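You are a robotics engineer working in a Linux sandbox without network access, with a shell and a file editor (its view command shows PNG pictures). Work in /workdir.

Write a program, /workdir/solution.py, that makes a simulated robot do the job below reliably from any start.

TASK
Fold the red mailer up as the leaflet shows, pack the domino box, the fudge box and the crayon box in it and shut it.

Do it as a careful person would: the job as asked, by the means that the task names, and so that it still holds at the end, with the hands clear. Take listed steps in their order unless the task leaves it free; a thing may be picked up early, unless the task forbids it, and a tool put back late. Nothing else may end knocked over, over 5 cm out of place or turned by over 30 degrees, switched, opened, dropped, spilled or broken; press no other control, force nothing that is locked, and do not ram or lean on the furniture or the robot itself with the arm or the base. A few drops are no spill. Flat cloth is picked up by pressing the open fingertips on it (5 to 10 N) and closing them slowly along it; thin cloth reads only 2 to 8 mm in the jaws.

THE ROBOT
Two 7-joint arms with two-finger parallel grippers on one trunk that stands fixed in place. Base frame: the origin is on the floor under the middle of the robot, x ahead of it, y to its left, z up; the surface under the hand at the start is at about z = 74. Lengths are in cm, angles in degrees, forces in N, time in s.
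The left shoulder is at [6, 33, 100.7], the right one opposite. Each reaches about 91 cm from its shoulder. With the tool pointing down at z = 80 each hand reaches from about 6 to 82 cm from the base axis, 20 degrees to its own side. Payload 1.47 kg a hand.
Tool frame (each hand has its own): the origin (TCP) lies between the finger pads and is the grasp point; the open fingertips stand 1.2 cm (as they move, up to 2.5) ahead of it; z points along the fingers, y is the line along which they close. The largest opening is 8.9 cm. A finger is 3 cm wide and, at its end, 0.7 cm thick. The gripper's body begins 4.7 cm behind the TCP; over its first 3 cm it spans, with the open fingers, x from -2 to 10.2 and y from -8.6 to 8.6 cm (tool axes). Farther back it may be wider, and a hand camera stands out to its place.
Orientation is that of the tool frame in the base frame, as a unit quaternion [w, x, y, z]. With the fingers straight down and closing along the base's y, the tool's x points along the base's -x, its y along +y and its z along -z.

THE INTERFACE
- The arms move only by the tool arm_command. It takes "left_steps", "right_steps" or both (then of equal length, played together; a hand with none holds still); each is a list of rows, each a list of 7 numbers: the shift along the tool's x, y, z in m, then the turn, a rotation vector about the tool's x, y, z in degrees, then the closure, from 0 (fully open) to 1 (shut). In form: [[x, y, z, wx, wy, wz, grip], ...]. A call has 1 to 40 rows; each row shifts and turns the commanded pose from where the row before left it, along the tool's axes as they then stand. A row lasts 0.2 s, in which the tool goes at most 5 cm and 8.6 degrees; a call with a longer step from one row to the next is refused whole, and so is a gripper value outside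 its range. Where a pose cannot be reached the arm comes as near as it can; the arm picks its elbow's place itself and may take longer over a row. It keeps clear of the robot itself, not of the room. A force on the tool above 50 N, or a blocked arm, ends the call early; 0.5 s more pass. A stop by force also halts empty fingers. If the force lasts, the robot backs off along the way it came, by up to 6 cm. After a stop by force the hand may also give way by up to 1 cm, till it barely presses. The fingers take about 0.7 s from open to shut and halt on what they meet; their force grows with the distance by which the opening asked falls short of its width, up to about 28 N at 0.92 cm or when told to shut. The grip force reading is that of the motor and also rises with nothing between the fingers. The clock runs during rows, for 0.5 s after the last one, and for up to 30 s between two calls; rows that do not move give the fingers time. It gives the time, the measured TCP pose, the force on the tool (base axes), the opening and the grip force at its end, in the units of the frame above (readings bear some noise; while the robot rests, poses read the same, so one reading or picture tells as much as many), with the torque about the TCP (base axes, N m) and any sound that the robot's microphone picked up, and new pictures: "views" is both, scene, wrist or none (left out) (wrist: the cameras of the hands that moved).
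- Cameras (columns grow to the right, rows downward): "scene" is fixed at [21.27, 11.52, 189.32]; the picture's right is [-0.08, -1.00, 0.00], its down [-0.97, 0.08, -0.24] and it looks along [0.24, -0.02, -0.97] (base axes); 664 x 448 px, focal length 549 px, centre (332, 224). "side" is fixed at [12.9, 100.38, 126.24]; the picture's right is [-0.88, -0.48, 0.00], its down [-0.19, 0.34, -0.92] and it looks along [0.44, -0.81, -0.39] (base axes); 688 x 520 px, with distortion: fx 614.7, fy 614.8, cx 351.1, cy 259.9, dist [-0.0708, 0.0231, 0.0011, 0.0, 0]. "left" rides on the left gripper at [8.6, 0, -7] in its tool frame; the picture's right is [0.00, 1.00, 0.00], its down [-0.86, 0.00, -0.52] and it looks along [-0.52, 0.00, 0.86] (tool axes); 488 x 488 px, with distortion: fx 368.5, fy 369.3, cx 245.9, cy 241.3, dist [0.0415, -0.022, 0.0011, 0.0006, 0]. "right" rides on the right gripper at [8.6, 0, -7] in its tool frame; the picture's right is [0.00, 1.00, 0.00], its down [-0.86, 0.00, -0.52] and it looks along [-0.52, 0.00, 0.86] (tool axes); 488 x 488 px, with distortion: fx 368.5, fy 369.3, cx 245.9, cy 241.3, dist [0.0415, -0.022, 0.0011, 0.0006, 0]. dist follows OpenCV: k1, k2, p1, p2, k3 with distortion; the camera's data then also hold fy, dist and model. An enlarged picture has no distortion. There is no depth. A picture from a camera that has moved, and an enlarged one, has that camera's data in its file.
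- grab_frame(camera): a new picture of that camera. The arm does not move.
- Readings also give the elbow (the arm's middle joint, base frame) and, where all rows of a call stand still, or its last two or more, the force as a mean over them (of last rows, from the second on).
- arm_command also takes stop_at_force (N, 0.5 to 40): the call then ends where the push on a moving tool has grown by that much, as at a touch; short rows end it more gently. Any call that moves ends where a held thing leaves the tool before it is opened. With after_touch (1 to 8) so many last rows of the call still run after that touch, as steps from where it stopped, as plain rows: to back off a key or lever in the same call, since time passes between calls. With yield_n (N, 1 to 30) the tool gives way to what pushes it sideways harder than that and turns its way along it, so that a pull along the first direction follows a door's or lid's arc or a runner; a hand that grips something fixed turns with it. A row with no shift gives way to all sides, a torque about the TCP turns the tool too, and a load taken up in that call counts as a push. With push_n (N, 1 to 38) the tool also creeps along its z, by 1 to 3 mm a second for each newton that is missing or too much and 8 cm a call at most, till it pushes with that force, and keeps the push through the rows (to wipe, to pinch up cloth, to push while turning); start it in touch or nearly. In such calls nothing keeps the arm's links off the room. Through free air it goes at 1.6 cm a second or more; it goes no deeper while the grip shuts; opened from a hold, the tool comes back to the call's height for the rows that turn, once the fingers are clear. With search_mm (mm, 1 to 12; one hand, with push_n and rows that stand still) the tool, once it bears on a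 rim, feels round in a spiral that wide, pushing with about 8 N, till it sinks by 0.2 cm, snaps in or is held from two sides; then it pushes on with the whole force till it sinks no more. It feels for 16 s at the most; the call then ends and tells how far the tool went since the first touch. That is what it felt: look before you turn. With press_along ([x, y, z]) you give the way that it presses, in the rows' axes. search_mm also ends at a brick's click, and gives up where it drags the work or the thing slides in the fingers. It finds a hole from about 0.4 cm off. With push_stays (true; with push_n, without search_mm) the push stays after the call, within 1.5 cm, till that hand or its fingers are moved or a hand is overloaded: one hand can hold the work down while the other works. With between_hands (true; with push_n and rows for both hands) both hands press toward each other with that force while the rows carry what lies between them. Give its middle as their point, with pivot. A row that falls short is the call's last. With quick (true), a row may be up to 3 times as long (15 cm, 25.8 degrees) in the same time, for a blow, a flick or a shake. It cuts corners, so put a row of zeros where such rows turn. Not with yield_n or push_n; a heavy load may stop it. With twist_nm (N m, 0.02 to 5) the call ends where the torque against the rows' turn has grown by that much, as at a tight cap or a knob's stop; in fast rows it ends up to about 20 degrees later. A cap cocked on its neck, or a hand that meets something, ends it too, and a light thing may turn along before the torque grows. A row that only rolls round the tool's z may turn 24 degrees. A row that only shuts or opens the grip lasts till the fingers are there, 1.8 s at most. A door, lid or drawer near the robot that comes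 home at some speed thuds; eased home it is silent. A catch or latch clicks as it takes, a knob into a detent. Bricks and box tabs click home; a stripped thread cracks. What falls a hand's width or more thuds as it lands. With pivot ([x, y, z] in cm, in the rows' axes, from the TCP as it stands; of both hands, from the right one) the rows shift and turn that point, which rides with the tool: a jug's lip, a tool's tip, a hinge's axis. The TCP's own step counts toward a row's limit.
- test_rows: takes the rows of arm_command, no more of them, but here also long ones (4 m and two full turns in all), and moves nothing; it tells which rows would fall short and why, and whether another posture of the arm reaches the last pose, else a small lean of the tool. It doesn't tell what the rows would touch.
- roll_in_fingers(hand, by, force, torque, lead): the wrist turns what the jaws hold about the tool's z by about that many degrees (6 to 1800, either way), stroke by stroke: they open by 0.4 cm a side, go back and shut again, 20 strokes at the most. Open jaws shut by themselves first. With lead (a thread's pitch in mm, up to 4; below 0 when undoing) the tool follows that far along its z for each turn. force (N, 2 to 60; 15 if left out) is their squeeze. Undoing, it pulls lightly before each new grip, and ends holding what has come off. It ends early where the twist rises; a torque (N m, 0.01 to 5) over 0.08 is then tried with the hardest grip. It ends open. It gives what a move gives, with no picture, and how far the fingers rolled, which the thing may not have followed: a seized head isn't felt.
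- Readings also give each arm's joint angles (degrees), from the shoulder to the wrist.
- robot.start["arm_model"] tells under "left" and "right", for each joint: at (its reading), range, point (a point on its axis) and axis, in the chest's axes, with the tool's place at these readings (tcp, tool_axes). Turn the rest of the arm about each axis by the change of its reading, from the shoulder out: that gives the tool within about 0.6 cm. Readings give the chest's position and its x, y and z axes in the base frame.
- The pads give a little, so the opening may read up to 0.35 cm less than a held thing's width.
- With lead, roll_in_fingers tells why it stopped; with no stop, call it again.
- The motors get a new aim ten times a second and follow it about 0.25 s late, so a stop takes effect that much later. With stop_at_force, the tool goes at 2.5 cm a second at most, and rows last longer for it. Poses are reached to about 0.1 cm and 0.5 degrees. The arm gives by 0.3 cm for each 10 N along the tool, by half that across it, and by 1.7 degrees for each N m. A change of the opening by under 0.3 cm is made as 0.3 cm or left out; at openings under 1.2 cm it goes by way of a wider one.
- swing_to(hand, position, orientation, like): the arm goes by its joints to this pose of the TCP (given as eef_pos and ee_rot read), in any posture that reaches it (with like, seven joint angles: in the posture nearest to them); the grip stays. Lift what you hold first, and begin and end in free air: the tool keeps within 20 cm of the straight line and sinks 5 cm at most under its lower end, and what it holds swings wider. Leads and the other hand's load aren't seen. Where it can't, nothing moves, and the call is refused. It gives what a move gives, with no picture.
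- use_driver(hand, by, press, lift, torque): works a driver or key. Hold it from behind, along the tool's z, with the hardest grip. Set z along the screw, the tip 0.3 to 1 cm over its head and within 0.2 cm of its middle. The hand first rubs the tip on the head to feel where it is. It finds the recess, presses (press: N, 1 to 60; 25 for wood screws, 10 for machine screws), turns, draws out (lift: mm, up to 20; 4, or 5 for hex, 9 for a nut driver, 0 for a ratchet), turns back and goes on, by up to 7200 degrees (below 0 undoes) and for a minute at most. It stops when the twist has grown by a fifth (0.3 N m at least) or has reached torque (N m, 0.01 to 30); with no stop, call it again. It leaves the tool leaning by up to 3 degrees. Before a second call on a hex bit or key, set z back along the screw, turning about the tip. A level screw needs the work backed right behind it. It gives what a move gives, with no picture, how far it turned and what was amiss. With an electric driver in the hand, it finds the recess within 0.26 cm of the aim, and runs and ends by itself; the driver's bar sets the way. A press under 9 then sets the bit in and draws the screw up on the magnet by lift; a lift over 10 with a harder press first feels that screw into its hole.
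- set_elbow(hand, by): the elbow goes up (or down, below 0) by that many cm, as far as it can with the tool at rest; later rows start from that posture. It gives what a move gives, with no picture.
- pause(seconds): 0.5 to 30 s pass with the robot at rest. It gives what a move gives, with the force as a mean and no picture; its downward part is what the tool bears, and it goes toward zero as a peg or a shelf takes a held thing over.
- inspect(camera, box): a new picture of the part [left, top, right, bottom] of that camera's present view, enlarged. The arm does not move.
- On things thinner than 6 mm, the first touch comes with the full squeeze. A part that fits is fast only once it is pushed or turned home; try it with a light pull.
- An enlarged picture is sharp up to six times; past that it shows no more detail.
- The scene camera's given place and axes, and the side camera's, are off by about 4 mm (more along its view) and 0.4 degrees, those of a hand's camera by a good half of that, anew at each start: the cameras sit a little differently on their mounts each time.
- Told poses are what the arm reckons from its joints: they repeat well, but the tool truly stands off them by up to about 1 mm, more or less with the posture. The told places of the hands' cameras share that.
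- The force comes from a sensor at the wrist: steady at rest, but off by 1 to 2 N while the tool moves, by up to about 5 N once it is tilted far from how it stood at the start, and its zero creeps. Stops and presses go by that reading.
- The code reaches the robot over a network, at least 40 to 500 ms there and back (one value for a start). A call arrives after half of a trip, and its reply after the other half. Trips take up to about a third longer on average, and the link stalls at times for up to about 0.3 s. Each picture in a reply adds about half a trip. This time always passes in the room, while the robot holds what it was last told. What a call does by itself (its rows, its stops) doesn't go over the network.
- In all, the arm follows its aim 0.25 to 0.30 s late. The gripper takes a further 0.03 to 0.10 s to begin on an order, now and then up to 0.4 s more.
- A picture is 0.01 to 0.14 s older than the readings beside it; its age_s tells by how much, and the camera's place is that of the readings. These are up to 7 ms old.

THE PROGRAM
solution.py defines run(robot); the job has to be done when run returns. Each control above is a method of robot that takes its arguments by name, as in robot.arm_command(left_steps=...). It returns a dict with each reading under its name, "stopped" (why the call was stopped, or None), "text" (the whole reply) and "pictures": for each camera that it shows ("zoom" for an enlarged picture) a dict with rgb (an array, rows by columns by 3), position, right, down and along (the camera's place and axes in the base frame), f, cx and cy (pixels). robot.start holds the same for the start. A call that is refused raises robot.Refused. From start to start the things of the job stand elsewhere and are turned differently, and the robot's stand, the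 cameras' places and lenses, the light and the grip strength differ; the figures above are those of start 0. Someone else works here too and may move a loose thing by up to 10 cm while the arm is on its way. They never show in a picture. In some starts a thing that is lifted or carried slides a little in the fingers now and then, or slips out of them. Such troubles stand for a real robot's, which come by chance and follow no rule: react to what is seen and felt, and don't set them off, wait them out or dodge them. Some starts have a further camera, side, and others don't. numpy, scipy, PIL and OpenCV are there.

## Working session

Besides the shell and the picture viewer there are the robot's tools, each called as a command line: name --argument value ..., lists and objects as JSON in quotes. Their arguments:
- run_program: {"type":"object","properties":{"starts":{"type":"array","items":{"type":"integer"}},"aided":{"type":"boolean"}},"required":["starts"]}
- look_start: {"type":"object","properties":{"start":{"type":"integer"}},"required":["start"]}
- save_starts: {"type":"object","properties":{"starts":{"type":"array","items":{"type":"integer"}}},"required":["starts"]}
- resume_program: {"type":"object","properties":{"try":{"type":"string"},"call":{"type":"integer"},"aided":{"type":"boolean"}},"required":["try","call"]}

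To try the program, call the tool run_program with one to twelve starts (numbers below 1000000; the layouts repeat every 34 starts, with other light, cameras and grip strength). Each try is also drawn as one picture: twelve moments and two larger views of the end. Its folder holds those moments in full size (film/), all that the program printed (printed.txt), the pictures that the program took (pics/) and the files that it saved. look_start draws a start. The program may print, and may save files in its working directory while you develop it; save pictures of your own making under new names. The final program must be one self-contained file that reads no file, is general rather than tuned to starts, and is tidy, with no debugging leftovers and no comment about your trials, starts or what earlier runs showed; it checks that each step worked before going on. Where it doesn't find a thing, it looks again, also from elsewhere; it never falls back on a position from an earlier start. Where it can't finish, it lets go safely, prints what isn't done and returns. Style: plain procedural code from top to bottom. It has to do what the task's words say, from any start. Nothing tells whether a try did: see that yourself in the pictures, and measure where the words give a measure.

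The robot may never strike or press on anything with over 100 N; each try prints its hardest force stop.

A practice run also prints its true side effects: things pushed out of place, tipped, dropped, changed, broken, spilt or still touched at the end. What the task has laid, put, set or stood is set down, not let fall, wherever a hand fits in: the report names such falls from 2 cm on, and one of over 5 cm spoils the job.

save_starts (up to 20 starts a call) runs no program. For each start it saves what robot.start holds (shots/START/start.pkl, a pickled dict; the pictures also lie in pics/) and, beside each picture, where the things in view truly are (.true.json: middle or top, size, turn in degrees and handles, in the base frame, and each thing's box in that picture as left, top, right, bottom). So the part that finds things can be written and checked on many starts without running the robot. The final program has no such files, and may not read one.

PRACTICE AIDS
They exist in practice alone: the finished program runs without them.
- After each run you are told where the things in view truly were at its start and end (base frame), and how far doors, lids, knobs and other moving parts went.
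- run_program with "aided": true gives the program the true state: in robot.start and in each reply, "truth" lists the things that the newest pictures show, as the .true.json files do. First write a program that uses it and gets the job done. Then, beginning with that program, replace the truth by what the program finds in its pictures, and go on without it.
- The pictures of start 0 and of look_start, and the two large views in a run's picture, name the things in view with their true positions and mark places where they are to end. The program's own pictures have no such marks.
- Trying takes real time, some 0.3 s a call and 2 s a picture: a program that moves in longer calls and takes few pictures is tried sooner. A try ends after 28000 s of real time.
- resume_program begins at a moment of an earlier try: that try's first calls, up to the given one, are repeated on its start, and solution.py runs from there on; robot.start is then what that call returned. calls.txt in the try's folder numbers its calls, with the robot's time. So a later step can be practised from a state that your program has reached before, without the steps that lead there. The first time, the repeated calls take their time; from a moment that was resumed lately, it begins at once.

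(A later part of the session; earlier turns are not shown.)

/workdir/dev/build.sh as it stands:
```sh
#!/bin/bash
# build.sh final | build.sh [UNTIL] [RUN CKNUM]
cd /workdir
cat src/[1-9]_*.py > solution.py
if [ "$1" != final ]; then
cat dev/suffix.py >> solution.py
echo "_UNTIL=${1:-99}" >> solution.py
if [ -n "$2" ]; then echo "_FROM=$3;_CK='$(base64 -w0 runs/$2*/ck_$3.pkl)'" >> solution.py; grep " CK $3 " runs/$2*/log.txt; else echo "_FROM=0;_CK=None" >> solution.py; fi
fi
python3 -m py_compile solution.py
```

View /workdir/tmp/end_074.png

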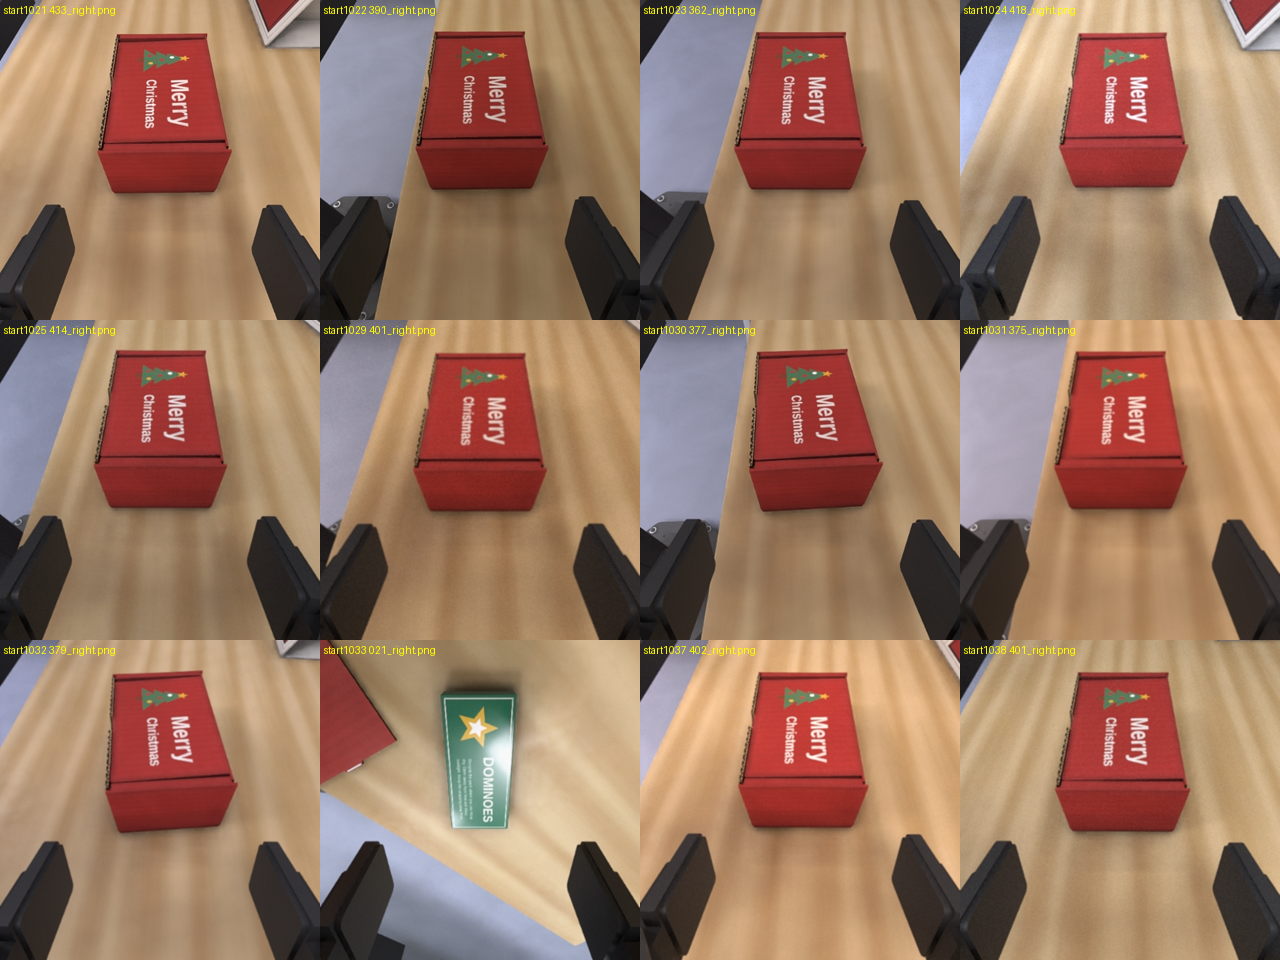

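View /workdir/runs/074_start1033/film.png

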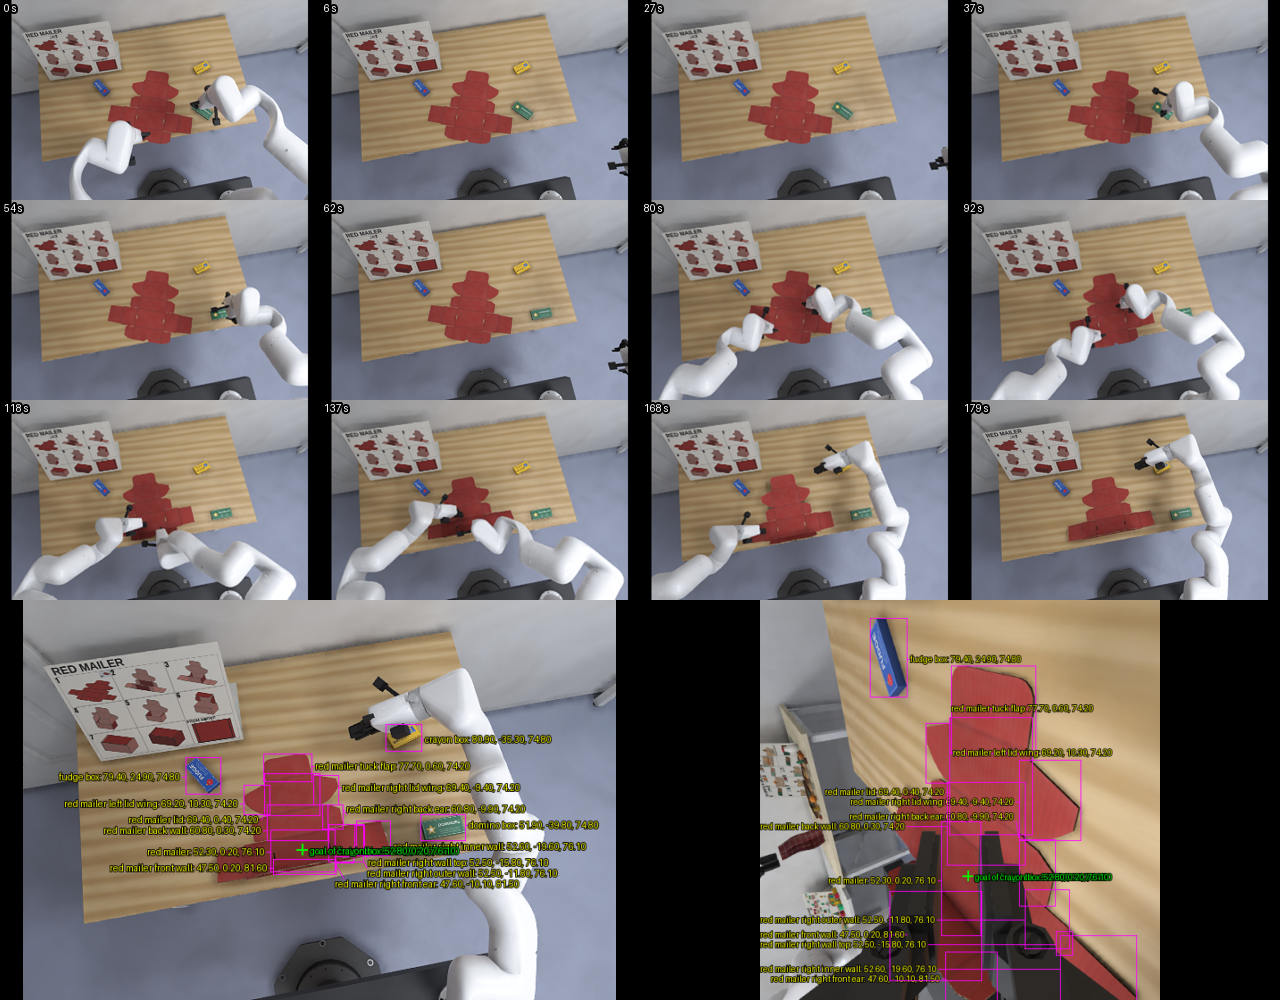

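```bash
cd /workdir && cat src/3_*.py src/4_*.py; ls dev shots | head -120
```

```text
# ---------------------------------------------------------------- seeing

def project(picture, points):
    """Pixel positions of base frame points."""
    rays = points - np.array(picture["position"])
    depth = np.maximum(rays @ picture["along"], 1e-3)
    x, y = rays @ picture["right"] / depth, rays @ picture["down"] / depth
    if picture.get("dist") is not None:
        k1, k2, p1, p2, k3 = picture["dist"]
        x, y = np.clip(x, -1, 1), np.clip(y, -1, 1)
        r2 = x * x + y * y
        radial = 1 + r2 * (k1 + r2 * (k2 + r2 * k3))
        x, y = (x * radial + 2 * p1 * x * y + p2 * (r2 + 2 * x * x),
                y * radial + 2 * p2 * x * y + p1 * (r2 + 2 * y * y))
    return np.stack([picture["cx"] + picture["f"] * x - 0.5,
                     picture["cy"] + picture.get("fy", picture["f"]) * y - 0.5], axis=-1)


def pixel_size_at(picture, place):
    return (np.append(place[:2], TABLE_Z) - picture["position"]) @ picture["along"] / picture["f"]


def corrected(picture):
    """The scene camera's picture with its mounting error taken out."""
    seen, true = job.calibration
    axes = {name: yaw_matrix(true[2] - seen[2]) @ picture[name]
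            for name in ("right", "down", "along")}
    return dict(picture, position=to_base(from_base(picture["position"], seen), true), **axes)


def scene_picture(around=None, radius=30):
    """The scene camera's whole view, or the part around a place, enlarged."""
    if around is None:
        job.scene = job.robot.grab_frame(camera="scene")["pictures"]["scene"]
        return corrected(job.scene)
    ring = [(radius * cos(angle), 6 + radius * sin(angle)) for angle in range(0, 360, 30)]
    pixels = project(job.scene, to_base(prism(ring, 0, 10), around))
    size = job.scene["rgb"].shape[1::-1]
    box = np.clip([pixels.min(axis=0), pixels.max(axis=0)], 0, size).astype(int).ravel().tolist()
    return corrected(job.robot.inspect(camera="scene", box=box)["pictures"]["zoom"])


def hand_picture(hand):
    return job.robot.grab_frame(camera=SIDE[hand])["pictures"][SIDE[hand]]


def colour_masks(picture):
    """Sort the pixels by their colour relative to the table's wood, which cancels the light."""
    rgb = cv2.GaussianBlur(picture["rgb"].astype(np.float32), (0, 0), 0.9) + 4
    warm, gold = np.log(rgb[..., 0] / rgb[..., 1]), np.log(rgb[..., 1] / rgb[..., 2])
    wood = (warm > 0.05) & (warm < 0.42) & (gold > 0.14) & (gold < 0.6) & (rgb[..., 1] > 60)
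    require(wood.sum() > 500, "the table is not in view")
    warm, gold = warm - np.median(warm[wood]), gold - np.median(gold[wood])
    wood_near = cv2.blur(np.float32(wood), (121, 121))
    light = rgb[..., 1] * (wood_near + 0.01) / (cv2.blur(rgb[..., 1] * wood, (121, 121))
                                                + 0.01 * np.median(rgb[..., 1][wood]))
    glare = (light > 1.22) & (rgb[..., 1] > 205)
    table = ((warm > -0.12) & (warm < 0.18) & (gold > -0.14) & (gold < 0.28)
             & (warm + gold > -0.21) & (light > 0.35) & ~glare)
    red = (warm > 0.27) & (gold < 0.15)
    contrast = cv2.morphologyEx(np.log(rgb + 16), cv2.MORPH_GRADIENT, np.ones((3, 3), np.uint8))
    return {"table": table, "red": red, "glare": glare, "edges": contrast.max(axis=2) > 0.14,
            "green": (warm < -0.33) & (gold > -0.36),
            "blue": (gold < -0.55) & (warm < -0.3),
            "yellow": (gold > 0.28) & (warm < 0.2),
            "other": ~table & ~red & (light > 0.55)}


def map_cells(points):
    """Row and column indices of the table map for base frame points."""
    cells = np.rint((points - MAP_CORNER) * MAP_SCALE).astype(int)
    return tuple(np.clip(cells[..., i], 0, MAP_SHAPE[i] - 1) for i in range(2))


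def map_points():
    return np.moveaxis(np.indices(MAP_SHAPE), 0, -1) / MAP_SCALE + MAP_CORNER


def from_above(picture, masks, height=0.0):
    """The picture's masks as maps of the table."""
    points = np.dstack([map_points(), np.full(MAP_SHAPE, TABLE_Z + height)])
    pixels = project(picture, points).clip(-9, 9999).astype(np.float32)
    return {name: cv2.remap(mask.astype(np.float32), pixels, None, cv2.INTER_LINEAR)
            for name, mask in masks.items()}


def drawn(polygons, place, shape=MAP_SHAPE, corner=MAP_CORNER):
    """A map that is 1 where the polygons lie when their frame is at this place."""
    image = np.zeros(shape, np.float32)
    for polygon in polygons:
        cells = (to_base(polygon, place) - corner)[:, ::-1] * MAP_SCALE
        cv2.fillPoly(image, [np.rint(cells * 16).astype(np.int32)], 1, shift=4)
    return image


def stencil(polygons, yaw, radius):
    return drawn(polygons, (0, 0, yaw), (2 * radius * MAP_SCALE + 1,) * 2, -radius)


def mean_under(image, kernel):
    return cv2.filter2D(image, -1, kernel / kernel.sum(), borderType=cv2.BORDER_CONSTANT)


def distance_from(mask):
    return cv2.distanceTransform(np.uint8(mask < 0.5), cv2.DIST_L2, 5) / MAP_SCALE


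def best_place(scores, yaws):
    index, row, column = np.unravel_index(np.argmax(scores), np.shape(scores))
    return scores[index][row, column], np.append(map_points()[row, column], yaws[index])


def outline_pixels(thing, table):
    """Points OUTLINE_MARGIN outside the mask's outline, where that is bare table."""
    smooth = cv2.GaussianBlur(thing.astype(np.float32), (0, 0), 1.5)
    contours = cv2.findContours(np.uint8(smooth > 0.5), cv2.RETR_LIST, cv2.CHAIN_APPROX_NONE)[0]
    points = np.vstack([c[::3, 0] for c in contours if len(c) > 40] + [np.zeros((0, 2), int)])
    outward = -np.stack(np.gradient(smooth)[::-1], axis=-1)[points[:, 1], points[:, 0]]
    outward /= np.linalg.norm(outward, axis=1, keepdims=True) + 1e-9
    keep = np.ones(len(points), bool)
    for distance, mask in ((-3, thing), (4, table), (7, table)):
        probe = np.rint(points + distance * outward).astype(int)
        probe = probe.clip(0, np.subtract(thing.shape[::-1], 1))
        keep &= mask[probe[:, 1], probe[:, 0]]
    return (points + (OUTLINE_MARGIN + 0.5) * outward)[keep]


def outside_by(picture, pixels, solids):
    """How far each pixel lies outside the joint silhouette of some convex solids, in pixels."""
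    distances = []
    for solid in solids:
        corners = project(picture, solid)
        hull = corners[cv2.convexHull(corners.astype(np.float32), returnPoints=False)[:, 0]]
        edges = np.roll(hull, -1, axis=0) - hull
        normals = edges[:, ::-1] * [1, -1] / (np.linalg.norm(edges, axis=1, keepdims=True) + 1e-9)
        normals = np.vstack([normals, np.eye(2), -np.eye(2)]).T
        distances.append((pixels @ normals - (hull @ normals).max(axis=0)).max(axis=1))
    return np.min(distances, axis=0)


def fit_outline(picture, pixels, solids_at, guess, leeway):
    """Adjust a model's values until its silhouette runs along the outline pixels.

    Returns the values, the length of outline that agrees with them and its share of the whole.
    """
    values = guess = np.array(guess, float)
    if len(pixels) < 10:
        return values, 0.0, 0.0
    pixel_size = pixel_size_at(picture, guess)

    def misfit(trial):
        off = outside_by(picture, pixels, solids_at(trial)) - OUTLINE_MARGIN
        return np.append(off * pixel_size, 0.3 * (trial - guess) / leeway)

    for tolerance in (0.8, 0.25, 0.1):
        values = least_squares(misfit, values, loss="cauchy", f_scale=tolerance, x_scale=leeway,
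                               bounds=(guess - leeway, guess + leeway), ftol=1e-3, max_nfev=15).x
    agrees = np.abs(misfit(values)[:len(pixels)]) < 0.35
    return values, agrees.sum() * 3 * pixel_size, agrees.mean()


def card_mask(masks, pixel_size):
    """The mailer's red faces together with its cut edges, which are brown and full of contrast."""
    red = cv2.morphologyEx(np.uint8(masks["red"]), cv2.MORPH_OPEN, np.ones((3, 3), np.uint8))
    beside = cv2.distanceTransform(1 - red, cv2.DIST_L2, 5) * pixel_size < 0.7
    card = cv2.morphologyEx(red | (beside & masks["edges"]), cv2.MORPH_CLOSE,
                            cv2.getStructuringElement(cv2.MORPH_ELLIPSE, (5, 5)))
    return (red > 0) | (cv2.distanceTransform(card, cv2.DIST_L2, 5) > 2.3)


def fit_mailer(picture, guess, *creases):
    """The mailer's place and its folds, with the springy ones measured; None if it isn't there."""
    creases = {**job.springy, **dict.fromkeys(creases, LOOSE)}

    def folds_of(values):
        return {**job.folds, **dict(zip(creases, values[3:]))}

    def solids_at(values):
        return mailer_solids(values[:3], folds_of(values))

    masks = colour_masks(picture)
    pixels = outline_pixels(card_mask(masks, pixel_size_at(picture, guess)), masks["table"])
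    start = np.array([*guess, *(job.folds[name] for name in creases)])
    leeway = np.array([5, 5, 20, *creases.values()])
    best = fit_outline(picture, pixels, solids_at, start, leeway)
    for change in itertools.product(np.diag(leeway)[3:], (-0.3, 0.3)):
        if best[2] < 0.93:
            trial = fit_outline(picture, pixels, solids_at, start + np.multiply(*change), leeway)
            best = max(best, trial, key=lambda fit: fit[1])
    fitted, length, share = best
    if length < 15 or share < 0.6:
        return None
    return SimpleNamespace(place=fitted[:3], folds=folds_of(fitted), share=share)


def track_mailer(*creases):
    """Bring job.place and job.folds up to date; tell whether the mailer looks as it should."""
    seen = fit_mailer(scene_picture(job.place, 25), job.place, *creases)
    if seen:
        job.place, job.folds = seen.place, seen.folds
    return bool(seen)


def is_still_at(place, within=0.4):
    seen = fit_mailer(scene_picture(place), place)
    return seen and np.all(np.abs(seen.place - place) < (within, within, 4 * within))


def find_mailer(picture):
    """Look for the mailer where it was folded, then search the whole table for its shape."""
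    fits = [fit_mailer(scene_picture(job.mailer, 25), job.mailer)] if job.folds else []
    maps = from_above(picture, colour_masks(picture), FRONT_HEIGHT if job.folds else 0)
    plan = [cv2.convexHull(solid[:, :2].astype(np.float32))[:, 0]
            for solid in mailer_solids((0, 0, 0), job.folds)]
    yaws = FACING + (np.arange(-42, 43, 6) if job.folds else np.arange(-180, 180, 6))
    scores = np.array([mean_under(maps["red"] - maps["table"], stencil(plan, yaw, 30))
                       for yaw in yaws])
    while len(fits) < 5 and not any(seen and seen.share > 0.85 for seen in fits):
        guess = best_place(scores, yaws)[1]
        fits.append(fit_mailer(scene_picture(guess), guess))
        scores[np.abs(wrapped(yaws - guess[2])) < 20] -= 1
    best = max(filter(None, fits), key=lambda seen: seen.share, default=None)
    return best and best.place


def find_boxes(picture, names):
    """The places of those of the named boxes that lie on the table in this picture."""
    masks = colour_masks(picture)
    maps = from_above(picture, masks, BOX_HEIGHT / 2)
    yaws = np.arange(0, 180, 10)
    scores = {}
    for name in names:
        colour = maps[BOXES[name][2]]
        rivals = sum(maps[box[2]] for box in BOXES.values()) - colour
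        pale = np.maximum(colour, np.maximum(0.75 * maps["glare"], 0.6 * maps["other"]) - rivals)
        ground = (maps["table"] + maps["red"] + rivals).clip(0, 1)
        scores[name] = []
        for yaw in yaws:
            inner, edge, outer = (stencil([box_outline(name, margin)], yaw, 9)
                                  for margin in (-0.4, 0.4, 1.6))
            rim = outer - edge
            alone = mean_under(ground, rim) * (mean_under(maps["table"], rim) > 0.25)
            outlined = (mean_under(maps["edges"], edge - inner)
                        * (1 - mean_under(maps["red"] + rivals, inner)))
            washed_out = np.maximum(mean_under(pale, inner), 0.75 * outlined) * alone ** 2
            scores[name].append(np.maximum(mean_under(colour, inner), washed_out) * alone)
    found = {}
    vacant = 1 - drawn([rectangle(-9.5, 9.5, -6.5, 15)], job.mailer) * bool(job.folds)
    while scores:
        best = {name: best_place(np.array(score) * vacant, yaws) for name, score in scores.items()}
        name = max(best, key=lambda candidate: best[candidate][0])
        score, guess = best[name]
        del scores[name]
        if score > 0.42:
            vacant *= 1 - drawn([box_outline(name, 1.5)], guess)
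            found[name] = guess
    pixels = outline_pixels(~masks["table"] & ~masks["red"], masks["table"])
    return {name: fit_box(picture, pixels, name, guess) for name, guess in found.items()}


def fit_box(picture, pixels, name, guess):
    def solids_at(place):
        return [to_base(prism(box_outline(name), 0, BOX_HEIGHT), place)]

    surround = to_base(prism(box_outline(name, 1), 0, BOX_HEIGHT), guess)
    near = pixels[outside_by(picture, pixels, [surround]) < OUTLINE_MARGIN]
    place, length, _ = fit_outline(picture, near, solids_at, guess, np.array([3, 3, 27]))
    return place if length > 12 else guess


def find_table_edge(table):
    """The x of the table's near edge, from the columns of the map where it can be seen."""
    solid = cv2.morphologyEx(table, cv2.MORPH_OPEN, np.ones((8, 4), np.uint8)) > 0.5
    solid &= np.abs(map_points()[..., 1]) < 45
    starts = np.sort(solid.argmax(axis=0)[solid.any(axis=0)]) / MAP_SCALE + MAP_CORNER[0]
    alike = np.abs(starts[:, None] - starts) < 1.1
    straight = np.flatnonzero(alike.sum(axis=1) > 15 * MAP_SCALE)
    require(len(straight), "the table's edge is not in view")
    return starts[straight][starts[straight] < starts[straight[0]] + 2.1].mean() - 0.5 / MAP_SCALE


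def search_with_hands(names):
    """Look for boxes with the hands' cameras, from high above the table."""
    found = {}
    for hand, side, ahead in itertools.product(SIDE, (45, 20), (35, 52)):
        if len(found) < len(names):
            swing(hand, pose(side, 0, 36, pitch=-15, roll=180 if side < 30 else 140),
                  (ahead, 0, FACING), UPRIGHT_ELBOW)
            found = {**find_boxes(hand_picture(hand), names), **found}
            park(hand)
    return found


def survey(names):
    """Park the hands and look over the table for the mailer, the named boxes and free room."""
    park(LEFT, RIGHT)
    for _ in range(3):
        picture = scene_picture()
        mailer = find_mailer(picture)
        if mailer is not None:
            break
    require(mailer is not None, "the mailer can't be found")
    job.mailer = mailer
    boxes = find_boxes(picture, names)
    table = from_above(picture, colour_masks(picture))["table"]
    edge = find_table_edge(table)
    flat = drawn(BLANK, mailer) * (not job.folds) + sum(drawn([box_outline(name)], place)
                                                        for name, place in boxes.items())
    unknown = np.uint8((table < 0.5) & (distance_from(flat) > 1.2))
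    unknown = cv2.morphologyEx(unknown, cv2.MORPH_OPEN, np.ones((7, 7), np.uint8))
    return SimpleNamespace(
        boxes=boxes, edge=edge, room=distance_from(unknown),
        clearance=distance_from(unknown * (map_points()[..., 0] > edge + 30)))


def calibrate_scene_camera():
    """Compare the scene camera's view of the flat blank with that of a hand's camera.

    The hand looks from two opposite sides, so that its own camera's error cancels.
    """
    job.calibration = job.place, job.place
    survey([])
    middle = to_base(np.array([0, 3]), job.mailer)
    hand = LEFT if middle[1] > 0 else RIGHT
    job.place = np.array([min(middle[0], 50), middle[1], FACING])
    places = []
    for ahead, roll in ((4, 0), (-4, 180)):
        travel(hand, pose(0, ahead, 24, roll=roll))
        seen = fit_mailer(hand_picture(hand), job.mailer)
        places += [seen.place] if seen else []
    park(hand)
    if len(places) < 2 or np.ptp(places, axis=0).max() > 1.5 or not is_still_at(job.mailer):
        return False
    job.calibration = job.mailer, np.mean(places, axis=0)
    return True


# ---------------------------------------------------------------- handling the boxes

def clear_of_mailer(hand, at, place):
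    """Whether the open gripper stays off the folded mailer."""
    if not job.folds or np.linalg.norm(place[:2] - job.mailer[:2]) > 30:
        return True
    position, axes = tcp_of(hand, at, place)
    points = np.vstack([along_edges(solid) for solid in mailer_solids(job.mailer, job.folds)])
    x, y, z = ((points - position) @ axes).T
    in_fingers = (abs(x) < 2.5) & (abs(y) < np.minimum(9, at[6] / 2 + 3 - 0.8 * z))
    in_body = (z < -4.5) & (x > -4.5) & (x < 11) & (abs(y) < 5.5)
    return not (in_fingers | in_body).any()


def plan_grasp(name, boxes, hands=tuple(SIDE)):
    """The plainest grasp across a box's width that is in reach and clear of other things."""
    width = BOXES[name][1]
    others = np.vstack([to_base(along_edges(box_outline(other), 0.5), place)
                        for other, place in boxes.items() if other != name] + [[[0, 0]]])
    best = None
    for lean, skew, pitch, offset, hand, flip in itertools.product(
            (0, 15, 25, 35, 45, 52), (0, -12, 12, -24, 24), (0, -6, 6), (0, -2.5, 2.5),
            hands, (0, 180)):
        yaw = wrapped(boxes[name][2] + flip + skew, FACING - 70 * hand)
        wrist_turn = abs(yaw - FACING + 70 * hand)
        detour = lean / 10 + abs(skew) / 6 + abs(pitch) / 2 + abs(offset)
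        cost = detour + wrist_turn / 200 + abs(boxes[name][1] + 33 * hand) / 60
        if wrist_turn > 115 or (best and cost > best.cost):
            continue
        place = np.append(to_base(np.array([offset, 0]), boxes[name]), yaw)
        z = 0.4 + 1.4 * sin(lean) + (width / 2 + 0.6) * abs(sin(pitch))
        grip = pose(0, 0, z, lean, pitch, 90, width)
        beside = np.abs(from_base(others, place))
        gap = min([8.5, *(2 * (beside[beside[:, 0] < 2.2 + lean / 30, 1] - 1.6))])
        reach = min(spare_reach(hand, drawn_back(grip, distance), place) for distance in (0, 22))
        cost += 3 * max(0, 2 - reach)
        if (reach > 0.4 and gap > (width + 3 * abs(sin(skew))) / cos(skew) + 1.2
                and (not best or cost < best.cost)
                and clear_of_mailer(hand, with_jaws(grip, gap), place)):
            best = SimpleNamespace(name=name, hand=hand, place=place, grip=grip, cost=cost,
                                   opened=with_jaws(grip, gap), upright=detour == 0)
    return best


def holds(grasp):
    """Whether the jaws stand at the box's width; a slanted grasp may leave it a little askew."""
    extra = reading(grasp.hand, "finger_gap") - BOXES[grasp.name][1]
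    return -0.55 < extra < (0.35 if grasp.upright else 1.1)


def pick_up(grasp, boxes):
    """Take a close look at a box and grip it. Returns the grasp made, or None if it failed."""
    name, hand = grasp.name, grasp.hand
    job.place = grasp.place
    travel(hand, drawn_back(grasp.opened, 22), drawn_back(grasp.opened, 10))
    seen = find_boxes(hand_picture(hand), [name])
    if seen and np.linalg.norm(seen[name][:2] - boxes[name][:2]) < 4:
        grasp = plan_grasp(name, {**boxes, **seen}, [hand])
        if grasp:
            job.place = grasp.place
            move(hand, drawn_back(grasp.opened, 5))
            if not move(hand, grasp.opened, step=0.5, touch=8):
                set_jaws(hand, BOXES[name][1] - 1.2)
                if holds(grasp):
                    return grasp
            let_go(hand, grasp.opened[6])
    park(hand)
    return None


def set_down(grasp, place):
    """Carry a held box to a place on the table, just above the other boxes, and let go of it."""
    hand = grasp.hand
    resting = with_jaws(grasp.grip, job.gap[hand])
    carried = shifted(resting, z=2.5)
    move(hand, changed(aimed(hand), z=carried[2]), step=1)
    if holds(grasp):
        move_hands([hand], [(place, carried)], step=2)
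    if holds(grasp):
        move(hand, resting, step=0.4, touch=6)
    let_go(hand, BOXES[grasp.name][1] + 2)
    park(hand)


def free_spot(grasp, view, busy):
    """Where the hand can put a box so that it is out of the way and easy to take again."""
    points, hand = map_points(), grasp.hand
    others = sum((drawn([box_outline(name)], place) for name, place in view.boxes.items()
                  if name != grasp.name), np.zeros(MAP_SHAPE))
    blocked = np.float32((view.room < 2.5) | (distance_from(busy) < 1.5)
                         | (distance_from(others) < 5))
    stretch = np.linalg.norm(points - shoulder(hand)[:2], axis=-1)
    handy = (stretch > 30) & (stretch < 63) & (points[..., 1] * hand < -12)
    score = (np.minimum(view.room, 8) - 0.3 * np.linalg.norm(points - (50, -40 * hand), axis=-1)
             - 1e3 * ~handy)
    outline = box_outline(grasp.name) + [from_base(view.boxes[grasp.name][:2], grasp.place)[0], 0]
    yaws = [FACING - 90 * hand, FACING]
    value, spot = best_place([score - 1e4 * mean_under(blocked, stencil([outline], yaw, 10))
                              for yaw in yaws], yaws)
    require(value > -500, f"there is no room to put the {grasp.name} aside")
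    return spot


def put_aside(names, view, busy):
    """Move the easiest of the named boxes to a free spot."""
    grasps = [grasp for grasp in (plan_grasp(name, view.boxes) for name in names) if grasp]
    require(grasps, f"the {names[0]} is out of reach")
    grasp = min(grasps, key=lambda candidate: candidate.cost)
    free_spot(grasp, view, busy)
    grasp = pick_up(grasp, view.boxes)
    if grasp:
        set_down(grasp, free_spot(grasp, view, busy))


def work_area(place):
    """The part of the table over which the hands pass low while they fold the mailer."""
    return drawn([rectangle(-31, 31, -14, 13), rectangle(-17, 24, 13, 31)], place)


dev:
b.sh
build.sh
cal.py
chk.py
e1.py
e2.py
e3.py
e4.py
e5_wings.py
e6_pack.py
end.py
endpics.py
fset.py
ftest.py
geo.py
hook_shut.py
kin.py
lay.py
lib0.py
lib1.py
model.py
mont.py
off.py
outl.py
overview.py
ptest.py
rect.py
rep.py
steps.py
steps_aided_v1.py
suffix.py
sum.py
table.py
vtest.py

shots:
0
1
10
11
12
13
14
15
16
17
18
19
2
20
21
22
23
24
25
26
27
28
29
3
30
31
32
33
4
5
6
7
8
9
```

```bash
cd /workdir && for f in runs/0[4-6]*/log.txt; do grep -h "route edge" $f | tail -1 | sed -E "s|.*route edge ([0-9.]+).*work (.*)|\1 \2 $(dirname $f | cut -c6-)|"; done | sort -n | awk '!s[substr($NF,5)]++' ; cat dev/kin.py; dev/build.sh 3
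```

```text
23.8 [ 47.   0. -90.] 042_start0
23.9 [ 47.   0. -90.] 049_start1
24.4 [ 47.   0. -90.] 059_start15
24.5 [ 47.   0. -90.] 050_start18
24.6 [ 47.   -0.5 -90. ] 066_start31
29.2 [ 47.   0. -90.] 058_start22
29.3 [ 45.  -1. -90.] 058_start4
29.3 [ 47.   0. -90.] 058_start33
29.3 [ 47.   0. -90.] 066_start28
29.4 [ 47.   0. -90.] 066_start16
29.4 [ 47.   0. -90.] 066_start23
29.5 [ 47.   0. -90.] 049_start29
29.5 [ 47.   0. -90.] 050_start24
29.5 [ 47.   0. -90.] 064_start8
29.7 [ 47.   0. -90.] 058_start17
29.7 [ 47.   0. -90.] 059_start12
29.7 [ 47.   0. -90.] 059_start6
29.7 [ 47.   0. -90.] 066_start19
29.7 [ 47.   0. -90.] 066_start20
32.2 [ 47.   0. -90.] 050_start27
33.8 [ 47.   0. -90.] 049_start21
33.8 [ 47.   0. -90.] 050_start26
34.2 [ 47.   0. -90.] 059_start14
34.3 [ 47.   0. -90.] 055_start5
34.6 [ 47.   0. -90.] 066_start30
34.7 [ 47.   0. -90.] 066_start32
34.8 [ 47.   0. -90.] 059_start9
39.2 [ 47.5   0.  -90. ] 043_start10
39.3 [ 47.   0. -90.] 058_start2
39.5 [ 47.   0. -90.] 059_start3
39.6 [ 47.   0. -90.] 059_start7
39.6 [ 47.   0. -90.] 066_start25
39.8 [ 47.   0. -90.] 059_start11
44.8 [ 52.   0. -90.] 058_start13
import pickle,numpy as np
from scipy.spatial.transform import Rotation as Rot
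from scipy.optimize import least_squares
AM=pickle.load(open('/workdir/shots/0/start.pkl','rb'))['arm_model']['right']
def fk(j):
    R=np.eye(3);t=np.zeros(3);P=[]
    for k in range(7):
        p=np.array(AM['point'][k]);a=np.array(AM['axis'][k]);a=a/np.linalg.norm(a)
        P.append(R@p+t+[0,0,100.7])
        Q=Rot.from_rotvec(a*np.radians(j[k]-AM['at'][k])).as_matrix()
        t=t+R@(p-Q@p);R=R@Q
    return R@np.array(AM['tcp'])+t+[0,0,100.7],R@np.array(AM['tool_axes']).T,np.array(P)
def ik(p,R,j0=(30,10,0,110,0,60,0),wt=.01):
    rg=np.array(AM['range']);j0=np.array(j0,float)
    def f(j):
        a,B,_=fk(j);return np.r_[a-p,Rot.from_matrix(B.T@R).as_rotvec()*30,(j-j0)*wt*[1,1,1,1,1,1,.2]]
    s=least_squares(f,j0,bounds=(rg[:,0],rg[:,1]));j0=s.x;wt=1e-4;s=least_squares(f,j0,bounds=(rg[:,0],rg[:,1]))
    return s.x,np.linalg.norm(s.fun[:6])
```

run_program --starts '[1021,1024,1033]' --aided true

```text
start 1021: the program ran to its end; ended at 325 s after 156 calls; force stops 0; side effects: mailer left side is still touched; mailer left roll is still touched; mailer left inner is still touched; picture: runs/075_start1021/film.png
truly, at the start (base frame, cm): red mailer middle [38.3, 5.7, 74.1], turned -86.0 degrees; domino box middle [58.8, -34.5, 74.8], turned 57.0 degrees; red mailer inside top [38.7, 5.7, 74.3], turned -86.0 degrees; fudge box middle [52.0, 35.5, 74.8], turned -50.0 degrees; crayon box middle [57.6, -18.3, 74.8], turned 158.0 degrees; red mailer right inner wall middle [39.7, -14.2, 74.1], turned to 0.0 degrees (shut 90.0, open 0.0); red mailer left back ear middle [46.2, 16.5, 74.1], turned to 0.0 degrees (shut 90.0, open 0.0); red mailer left lid wing middle [54.9, 16.7, 74.1], turned to 0.0 degrees (shut 90.0, open 0.0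); red mailer right wall top middle [39.5, -10.3, 74.1], turned to 0.0 degrees (shut 90.0, open 0.0); red mailer left wall top middle [37.2, 21.6, 74.1], turned to 0.0 degrees (shut 90.0, open 0.0); red mailer left inner wall middle [36.9, 25.5, 74.1], turned to 0.0 degrees (shut 90.0, open 0.0); red mailer left outer wall middle [37.5, 17.6, 74.1], turned to -0.0 degrees (shut 90.0, open 0.0); red mailer right outer wall middle [39.2, -6.3, 74.1], turned to -0.0 degrees (shut 90.0, open 0.0); red mailer right back ear middle [47.7, -4.0, 74.1], turned to 0.0 degrees (shut 90.0, open 0.0); red mailer back wall middle [47.1, 6.3, 74.1], turned to -0.0 degrees (shut 90.0, open 0.0); red mailer lid middle [55.7, 6.9, 74.1], turned to -0.0 degrees (shut 90.0, open 0.0)
truly, at the end (base frame, cm): red mailer middle [47.4, -0.2, 74.2], turned -90.0 degrees; domino box middle [50.0, -39.8, 74.8], turned 90.0 degrees; red mailer inside top [47.8, -0.2, 74.3], turned -90.0 degrees; fudge box middle [50.0, 39.5, 74.8], turned -90.0 degrees; crayon box middle [60.0, -39.9, 74.8], turned -90.0 degrees; red mailer left wall top middle [47.4, 15.7, 74.1], turned to 0.1 degrees (shut 90.0, open 0.0); red mailer left inner wall middle [47.4, 19.6, 74.1], turned to -0.1 degrees (shut 90.0, open 0.0); red mailer left outer wall middle [47.4, 11.8, 74.1], turned to -0.0 degrees (shut 90.0, open 0.0); red mailer left front ear middle [40.9, 10.0, 77.4], turned to -0.4 degrees (shut 90.0, open 0.0); red mailer left back ear middle [54.1, 10.0, 77.3], turned to -1.2 degrees (shut 90.0, open 0.0); red mailer left lid wing middle [57.6, 9.6, 85.3], turned to 0.1 degrees (shut 90.0, open 0.0); red mailer right lid wing middle [57.6, -10.1, 85.3], turned to 0.1 degrees (shut 90.0, open 0.0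); red mailer front wall middle [40.8, -0.2, 77.5], turned to 66.7 degrees (shut 90.0, open 0.0); red mailer back wall middle [54.1, -0.2, 77.5], turned to 65.1 degrees (shut 90.0, open 0.0); red mailer right inner wall middle [47.4, -20.1, 74.2], turned to 0.0 degrees (shut 90.0, open 0.0); red mailer right wall top middle [47.4, -16.2, 74.2], turned to 0.1 degrees (shut 90.0, open 0.0)
truly, parts that move: red mailer right inner wall turns from 90 (shut) to 0 (open) degrees: 0 at the start, 0 to 0 on the way, 0 at the end; red mailer left back ear turns from 90 (shut) to 0 (open) degrees: 0 at the start, -1.2 to 0.8 on the way, -1.2 at the end; red mailer left lid wing turns from 90 (shut) to 0 (open) degrees: 0 at the start, 0 to 0.1 on the way, 0.1 at the end; red mailer right wall top turns from 90 (shut) to 0 (open) degrees: 0 at the start, 0 to 0.1 on the way, 0.1 at the end; red mailer left wall top turns from 90 (shut) to 0 (open) degrees: 0 at the start, 0 to 1.5 on the way, 0.1 at the end; red mailer left inner wall turns from 90 (shut) to 0 (open) degrees: 0 at the start, -0.1 to 0 on the way, -0.1 at the end; red mailer left outer wall turns from 90 (shut) to 0 (open) degrees: -0 at the start, -0 to 2.5 on the way, -0 at the end; red mailer right outer wall turns from 90 (shut) to 0 (open) degrees: -0 at the start, -0 to 0.1 on the way, 0 at the end
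Trouble while laying the blank ready: a pose is out of the arm's reach.

start 1024: the program ran to its end; ended at 336 s after 156 calls; force stops 0; side effects: mailer left side is still touched; mailer left inner is still touched; picture: runs/075_start1024/film.png
truly, at the start (base frame, cm): red mailer middle [46.8, -0.9, 74.1], turned 145.0 degrees; domino box middle [62.7, -40.2, 74.8], turned -40.0 degrees; red mailer inside top [46.5, -1.3, 74.3], turned 145.0 degrees; fudge box middle [42.9, 31.0, 74.8], turned 90.0 degrees; crayon box middle [40.5, -35.3, 74.8], turned 121.0 degrees; red mailer left lid wing middle [44.9, -20.8, 74.1], turned to 0.0 degrees (shut 90.0, open 0.0); red mailer left back ear middle [50.2, -13.9, 74.1], turned to 0.0 degrees (shut 90.0, open 0.0); red mailer tuck flap middle [32.0, -22.0, 74.1], turned to -0.0 degrees (shut 90.0, open 0.0); red mailer right outer wall middle [36.9, 5.9, 74.1], turned to -0.0 degrees (shut 90.0, open 0.0); red mailer right wall top middle [33.6, 8.2, 74.1], turned to -0.0 degrees (shut 90.0, open 0.0); red mailer right front ear middle [43.3, 12.0, 74.1], turned to -0.0 degrees (shut 90.0, open 0.0); red mailer right inner wall middle [30.5, 10.4, 74.1], turned to -0.0 degrees (shut 90.0, open 0.0); red mailer lid middle [36.8, -15.2, 74.1], turned to -0.0 degrees (shut 90.0, open 0.0); red mailer right back ear middle [33.4, -2.1, 74.1], turned to 0.0 degrees (shut 90.0, open 0.0); red mailer left inner wall middle [63.0, -12.3, 74.1], turned to 0.0 degrees (shut 90.0, open 0.0); red mailer front wall middle [51.8, 6.2, 74.1], turned to 0.0 degrees (shut 90.0, open 0.0)
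truly, at the end (base frame, cm): red mailer middle [47.3, -2.2, 74.2], turned -90.0 degrees; domino box middle [62.7, -40.2, 74.8], turned -40.0 degrees; red mailer inside top [47.7, -2.2, 74.3], turned -90.0 degrees; fudge box middle [50.0, 40.3, 74.8], turned 90.0 degrees; crayon box middle [49.5, -40.3, 74.8], turned -90.0 degrees; red mailer left wall top middle [47.2, 13.8, 74.1], turned to 0.1 degrees (shut 90.0, open 0.0); red mailer left inner wall middle [47.1, 17.7, 74.1], turned to 0.0 degrees (shut 90.0, open 0.0); red mailer left outer wall middle [47.2, 9.8, 74.1], turned to -0.0 degrees (shut 90.0, open 0.0); red mailer left front ear middle [40.7, 8.0, 77.4], turned to -0.4 degrees (shut 90.0, open 0.0); red mailer left back ear middle [53.9, 8.2, 77.3], turned to -1.1 degrees (shut 90.0, open 0.0); red mailer left lid wing middle [57.4, 7.8, 85.2], turned to 0.3 degrees (shut 90.0, open 0.0); red mailer right lid wing middle [57.6, -12.0, 85.2], turned to 0.0 degrees (shut 90.0, open 0.0); red mailer front wall middle [40.7, -2.2, 77.5], turned to 66.8 degrees (shut 90.0, open 0.0); red mailer back wall middle [54.0, -2.1, 77.5], turned to 65.0 degrees (shut 90.0, open 0.0); red mailer right inner wall middle [47.5, -22.0, 74.2], turned to -0.0 degrees (shut 90.0, open 0.0); red mailer right wall top middle [47.4, -18.2, 74.2], turned to 0.2 degrees (shut 90.0, open 0.0)
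truly, parts that move: red mailer left lid wing turns from 90 (shut) to 0 (open) degrees: 0 at the start, 0 to 0.3 on the way, 0.3 at the end; red mailer left back ear turns from 90 (shut) to 0 (open) degrees: 0 at the start, -1.1 to 0.7 on the way, -1.1 at the end; red mailer tuck flap turns from 90 (shut) to 0 (open) degrees: -0 at the start, -0 to 1.9 on the way, 1.5 at the end; red mailer right outer wall turns from 90 (shut) to 0 (open) degrees: -0 at the start, -0 to 0.1 on the way, -0 at the end; red mailer right wall top turns from 90 (shut) to 0 (open) degrees: -0 at the start, -0 to 0.3 on the way, 0.2 at the end; red mailer right front ear turns from 90 (shut) to 0 (open) degrees: -0 at the start, -0.4 to 0.1 on the way, -0.4 at the end; red mailer right inner wall turns from 90 (shut) to 0 (open) degrees: -0 at the start, -0 to -0 on the way, -0 at the end; red mailer lid turns from 90 (shut) to 0 (open) degrees: -0 at the start, -0.5 to 10.2 on the way, 1.1 at the end
Trouble while laying the blank ready: a pose is out of the arm's reach.
The right hand is hindered: a pose is out of the arm's reach
The right hand is hindered: a pose is out of the arm's reach
Trouble while laying the blank ready: a pose is out of the arm's reach.
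The right hand is hindered: a pose is out of the arm's reach

start 1033: the program ran to its end; ended at 179 s after 78 calls; force stops 0; side effects: none; picture: runs/075_start1033/film.png
truly, at the start (base frame, cm): red mailer middle [56.1, 0.2, 74.1], turned -109.0 degrees; domino box middle [55.6, -29.8, 74.8], turned -137.0 degrees; red mailer inside top [56.5, 0.0, 74.3], turned -109.0 degrees; fudge box middle [79.4, 24.9, 74.8], turned 32.0 degrees; crayon box middle [80.9, -35.3, 74.8], turned 108.0 degrees; red mailer right inner wall middle [49.5, -18.6, 74.1], turned to 0.0 degrees (shut 90.0, open 0.0); red mailer front wall middle [47.8, 3.1, 74.1], turned to -0.0 degrees (shut 90.0, open 0.0); red mailer left front ear middle [51.3, 12.7, 74.1], turned to -0.0 degrees (shut 90.0, open 0.0); red mailer right wall top middle [50.8, -14.9, 74.1], turned to 0.0 degrees (shut 90.0, open 0.0); red mailer right back ear middle [60.9, -12.4, 74.1], turned to 0.0 degrees (shut 90.0, open 0.0); red mailer right outer wall middle [52.1, -11.2, 74.1], turned to -0.0 degrees (shut 90.0, open 0.0); red mailer left outer wall middle [60.0, 11.5, 74.1], turned to -0.0 degrees (shut 90.0, open 0.0); red mailer right front ear middle [44.5, -6.7, 74.1], turned to -0.0 degrees (shut 90.0, open 0.0); red mailer right lid wing middle [69.2, -14.9, 74.1], turned to 0.0 degrees (shut 90.0, open 0.0); red mailer left wall top middle [61.4, 15.3, 74.1], turned to 0.0 degrees (shut 90.0, open 0.0); red mailer left inner wall middle [62.6, 18.9, 74.1], turned to 0.0 degrees (shut 90.0, open 0.0)
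truly, at the end (base frame, cm): red mailer middle [52.3, 0.2, 76.1], turned -89.0 degrees; domino box middle [51.9, -39.7, 74.8], turned -90.0 degrees; red mailer inside top [52.7, 0.3, 76.1], turned -89.0 degrees; fudge box middle [79.4, 24.9, 74.8], turned 32.0 degrees; crayon box middle [80.9, -35.3, 74.8], turned 108.0 degrees; red mailer right lid wing middle [69.4, -9.4, 74.2], turned to 0.1 degrees (shut 90.0, open 0.0); red mailer right back ear middle [60.7, -9.9, 74.2], turned to 0.1 degrees (shut 90.0, open 0.0); red mailer tuck flap middle [77.6, 0.7, 74.2], turned to -0.1 degrees (shut 90.0, open 0.0); red mailer lid middle [69.3, 0.5, 74.2], turned to -0.1 degrees (shut 90.0, open 0.0); red mailer right inner wall middle [52.6, -19.6, 76.1], turned to 0.1 degrees (shut 90.0, open 0.0); red mailer right wall top middle [52.5, -15.7, 76.1], turned to 0.1 degrees (shut 90.0, open 0.0); red mailer right outer wall middle [52.5, -11.8, 76.1], turned to 0.0 degrees (shut 90.0, open 0.0); red mailer back wall middle [60.7, 0.4, 74.2], turned to 21.4 degrees (shut 90.0, open 0.0); red mailer right front ear middle [47.5, -10.1, 81.5], turned to -0.6 degrees (shut 90.0, open 0.0); red mailer left lid wing middle [69.1, 10.4, 74.2], turned to 0.1 degrees (shut 90.0, open 0.0); red mailer front wall middle [47.4, 0.2, 81.6], turned to 67.2 degrees (shut 90.0, open 0.0)
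truly, parts that move: red mailer right inner wall turns from 90 (shut) to 0 (open) degrees: 0 at the start, 0 to 0.1 on the way, 0.1 at the end; red mailer front wall turns from 90 (shut) to 0 (open) degrees: -0 at the start, -0 to 84.8 on the way, 67.2 at the end; red mailer left front ear turns from 90 (shut) to 0 (open) degrees: -0 at the start, -0.6 to 0.1 on the way, -0.6 at the end; red mailer right wall top turns from 90 (shut) to 0 (open) degrees: 0 at the start, 0 to 0.1 on the way, 0.1 at the end; red mailer right back ear turns from 90 (shut) to 0 (open) degrees: 0 at the start, 0 to 0.1 on the way, 0.1 at the end; red mailer right outer wall turns from 90 (shut) to 0 (open) degrees: -0 at the start, -0 to 0.2 on the way, 0 at the end; red mailer left outer wall turns from 90 (shut) to 0 (open) degrees: -0 at the start, -0 to 0.1 on the way, 0 at the end; red mailer right front ear turns from 90 (shut) to 0 (open) degrees: -0 at the start, -0.6 to -0 on the way, -0.6 at the end
Trouble while raising the back wall: a pose is out of the arm's reach.
The right hand is hindered: a pose is out of the arm's reach
The right hand is hindered: a pose is out of the arm's reach
Not done: raising the back wall, folding the ears in, closing the right wall, closing the left wall, folding the lid's wings, folding the tuck flap, packing the domino box, packing the fudge box, packing the crayon box, steadying the mailer, shutting the lid
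```

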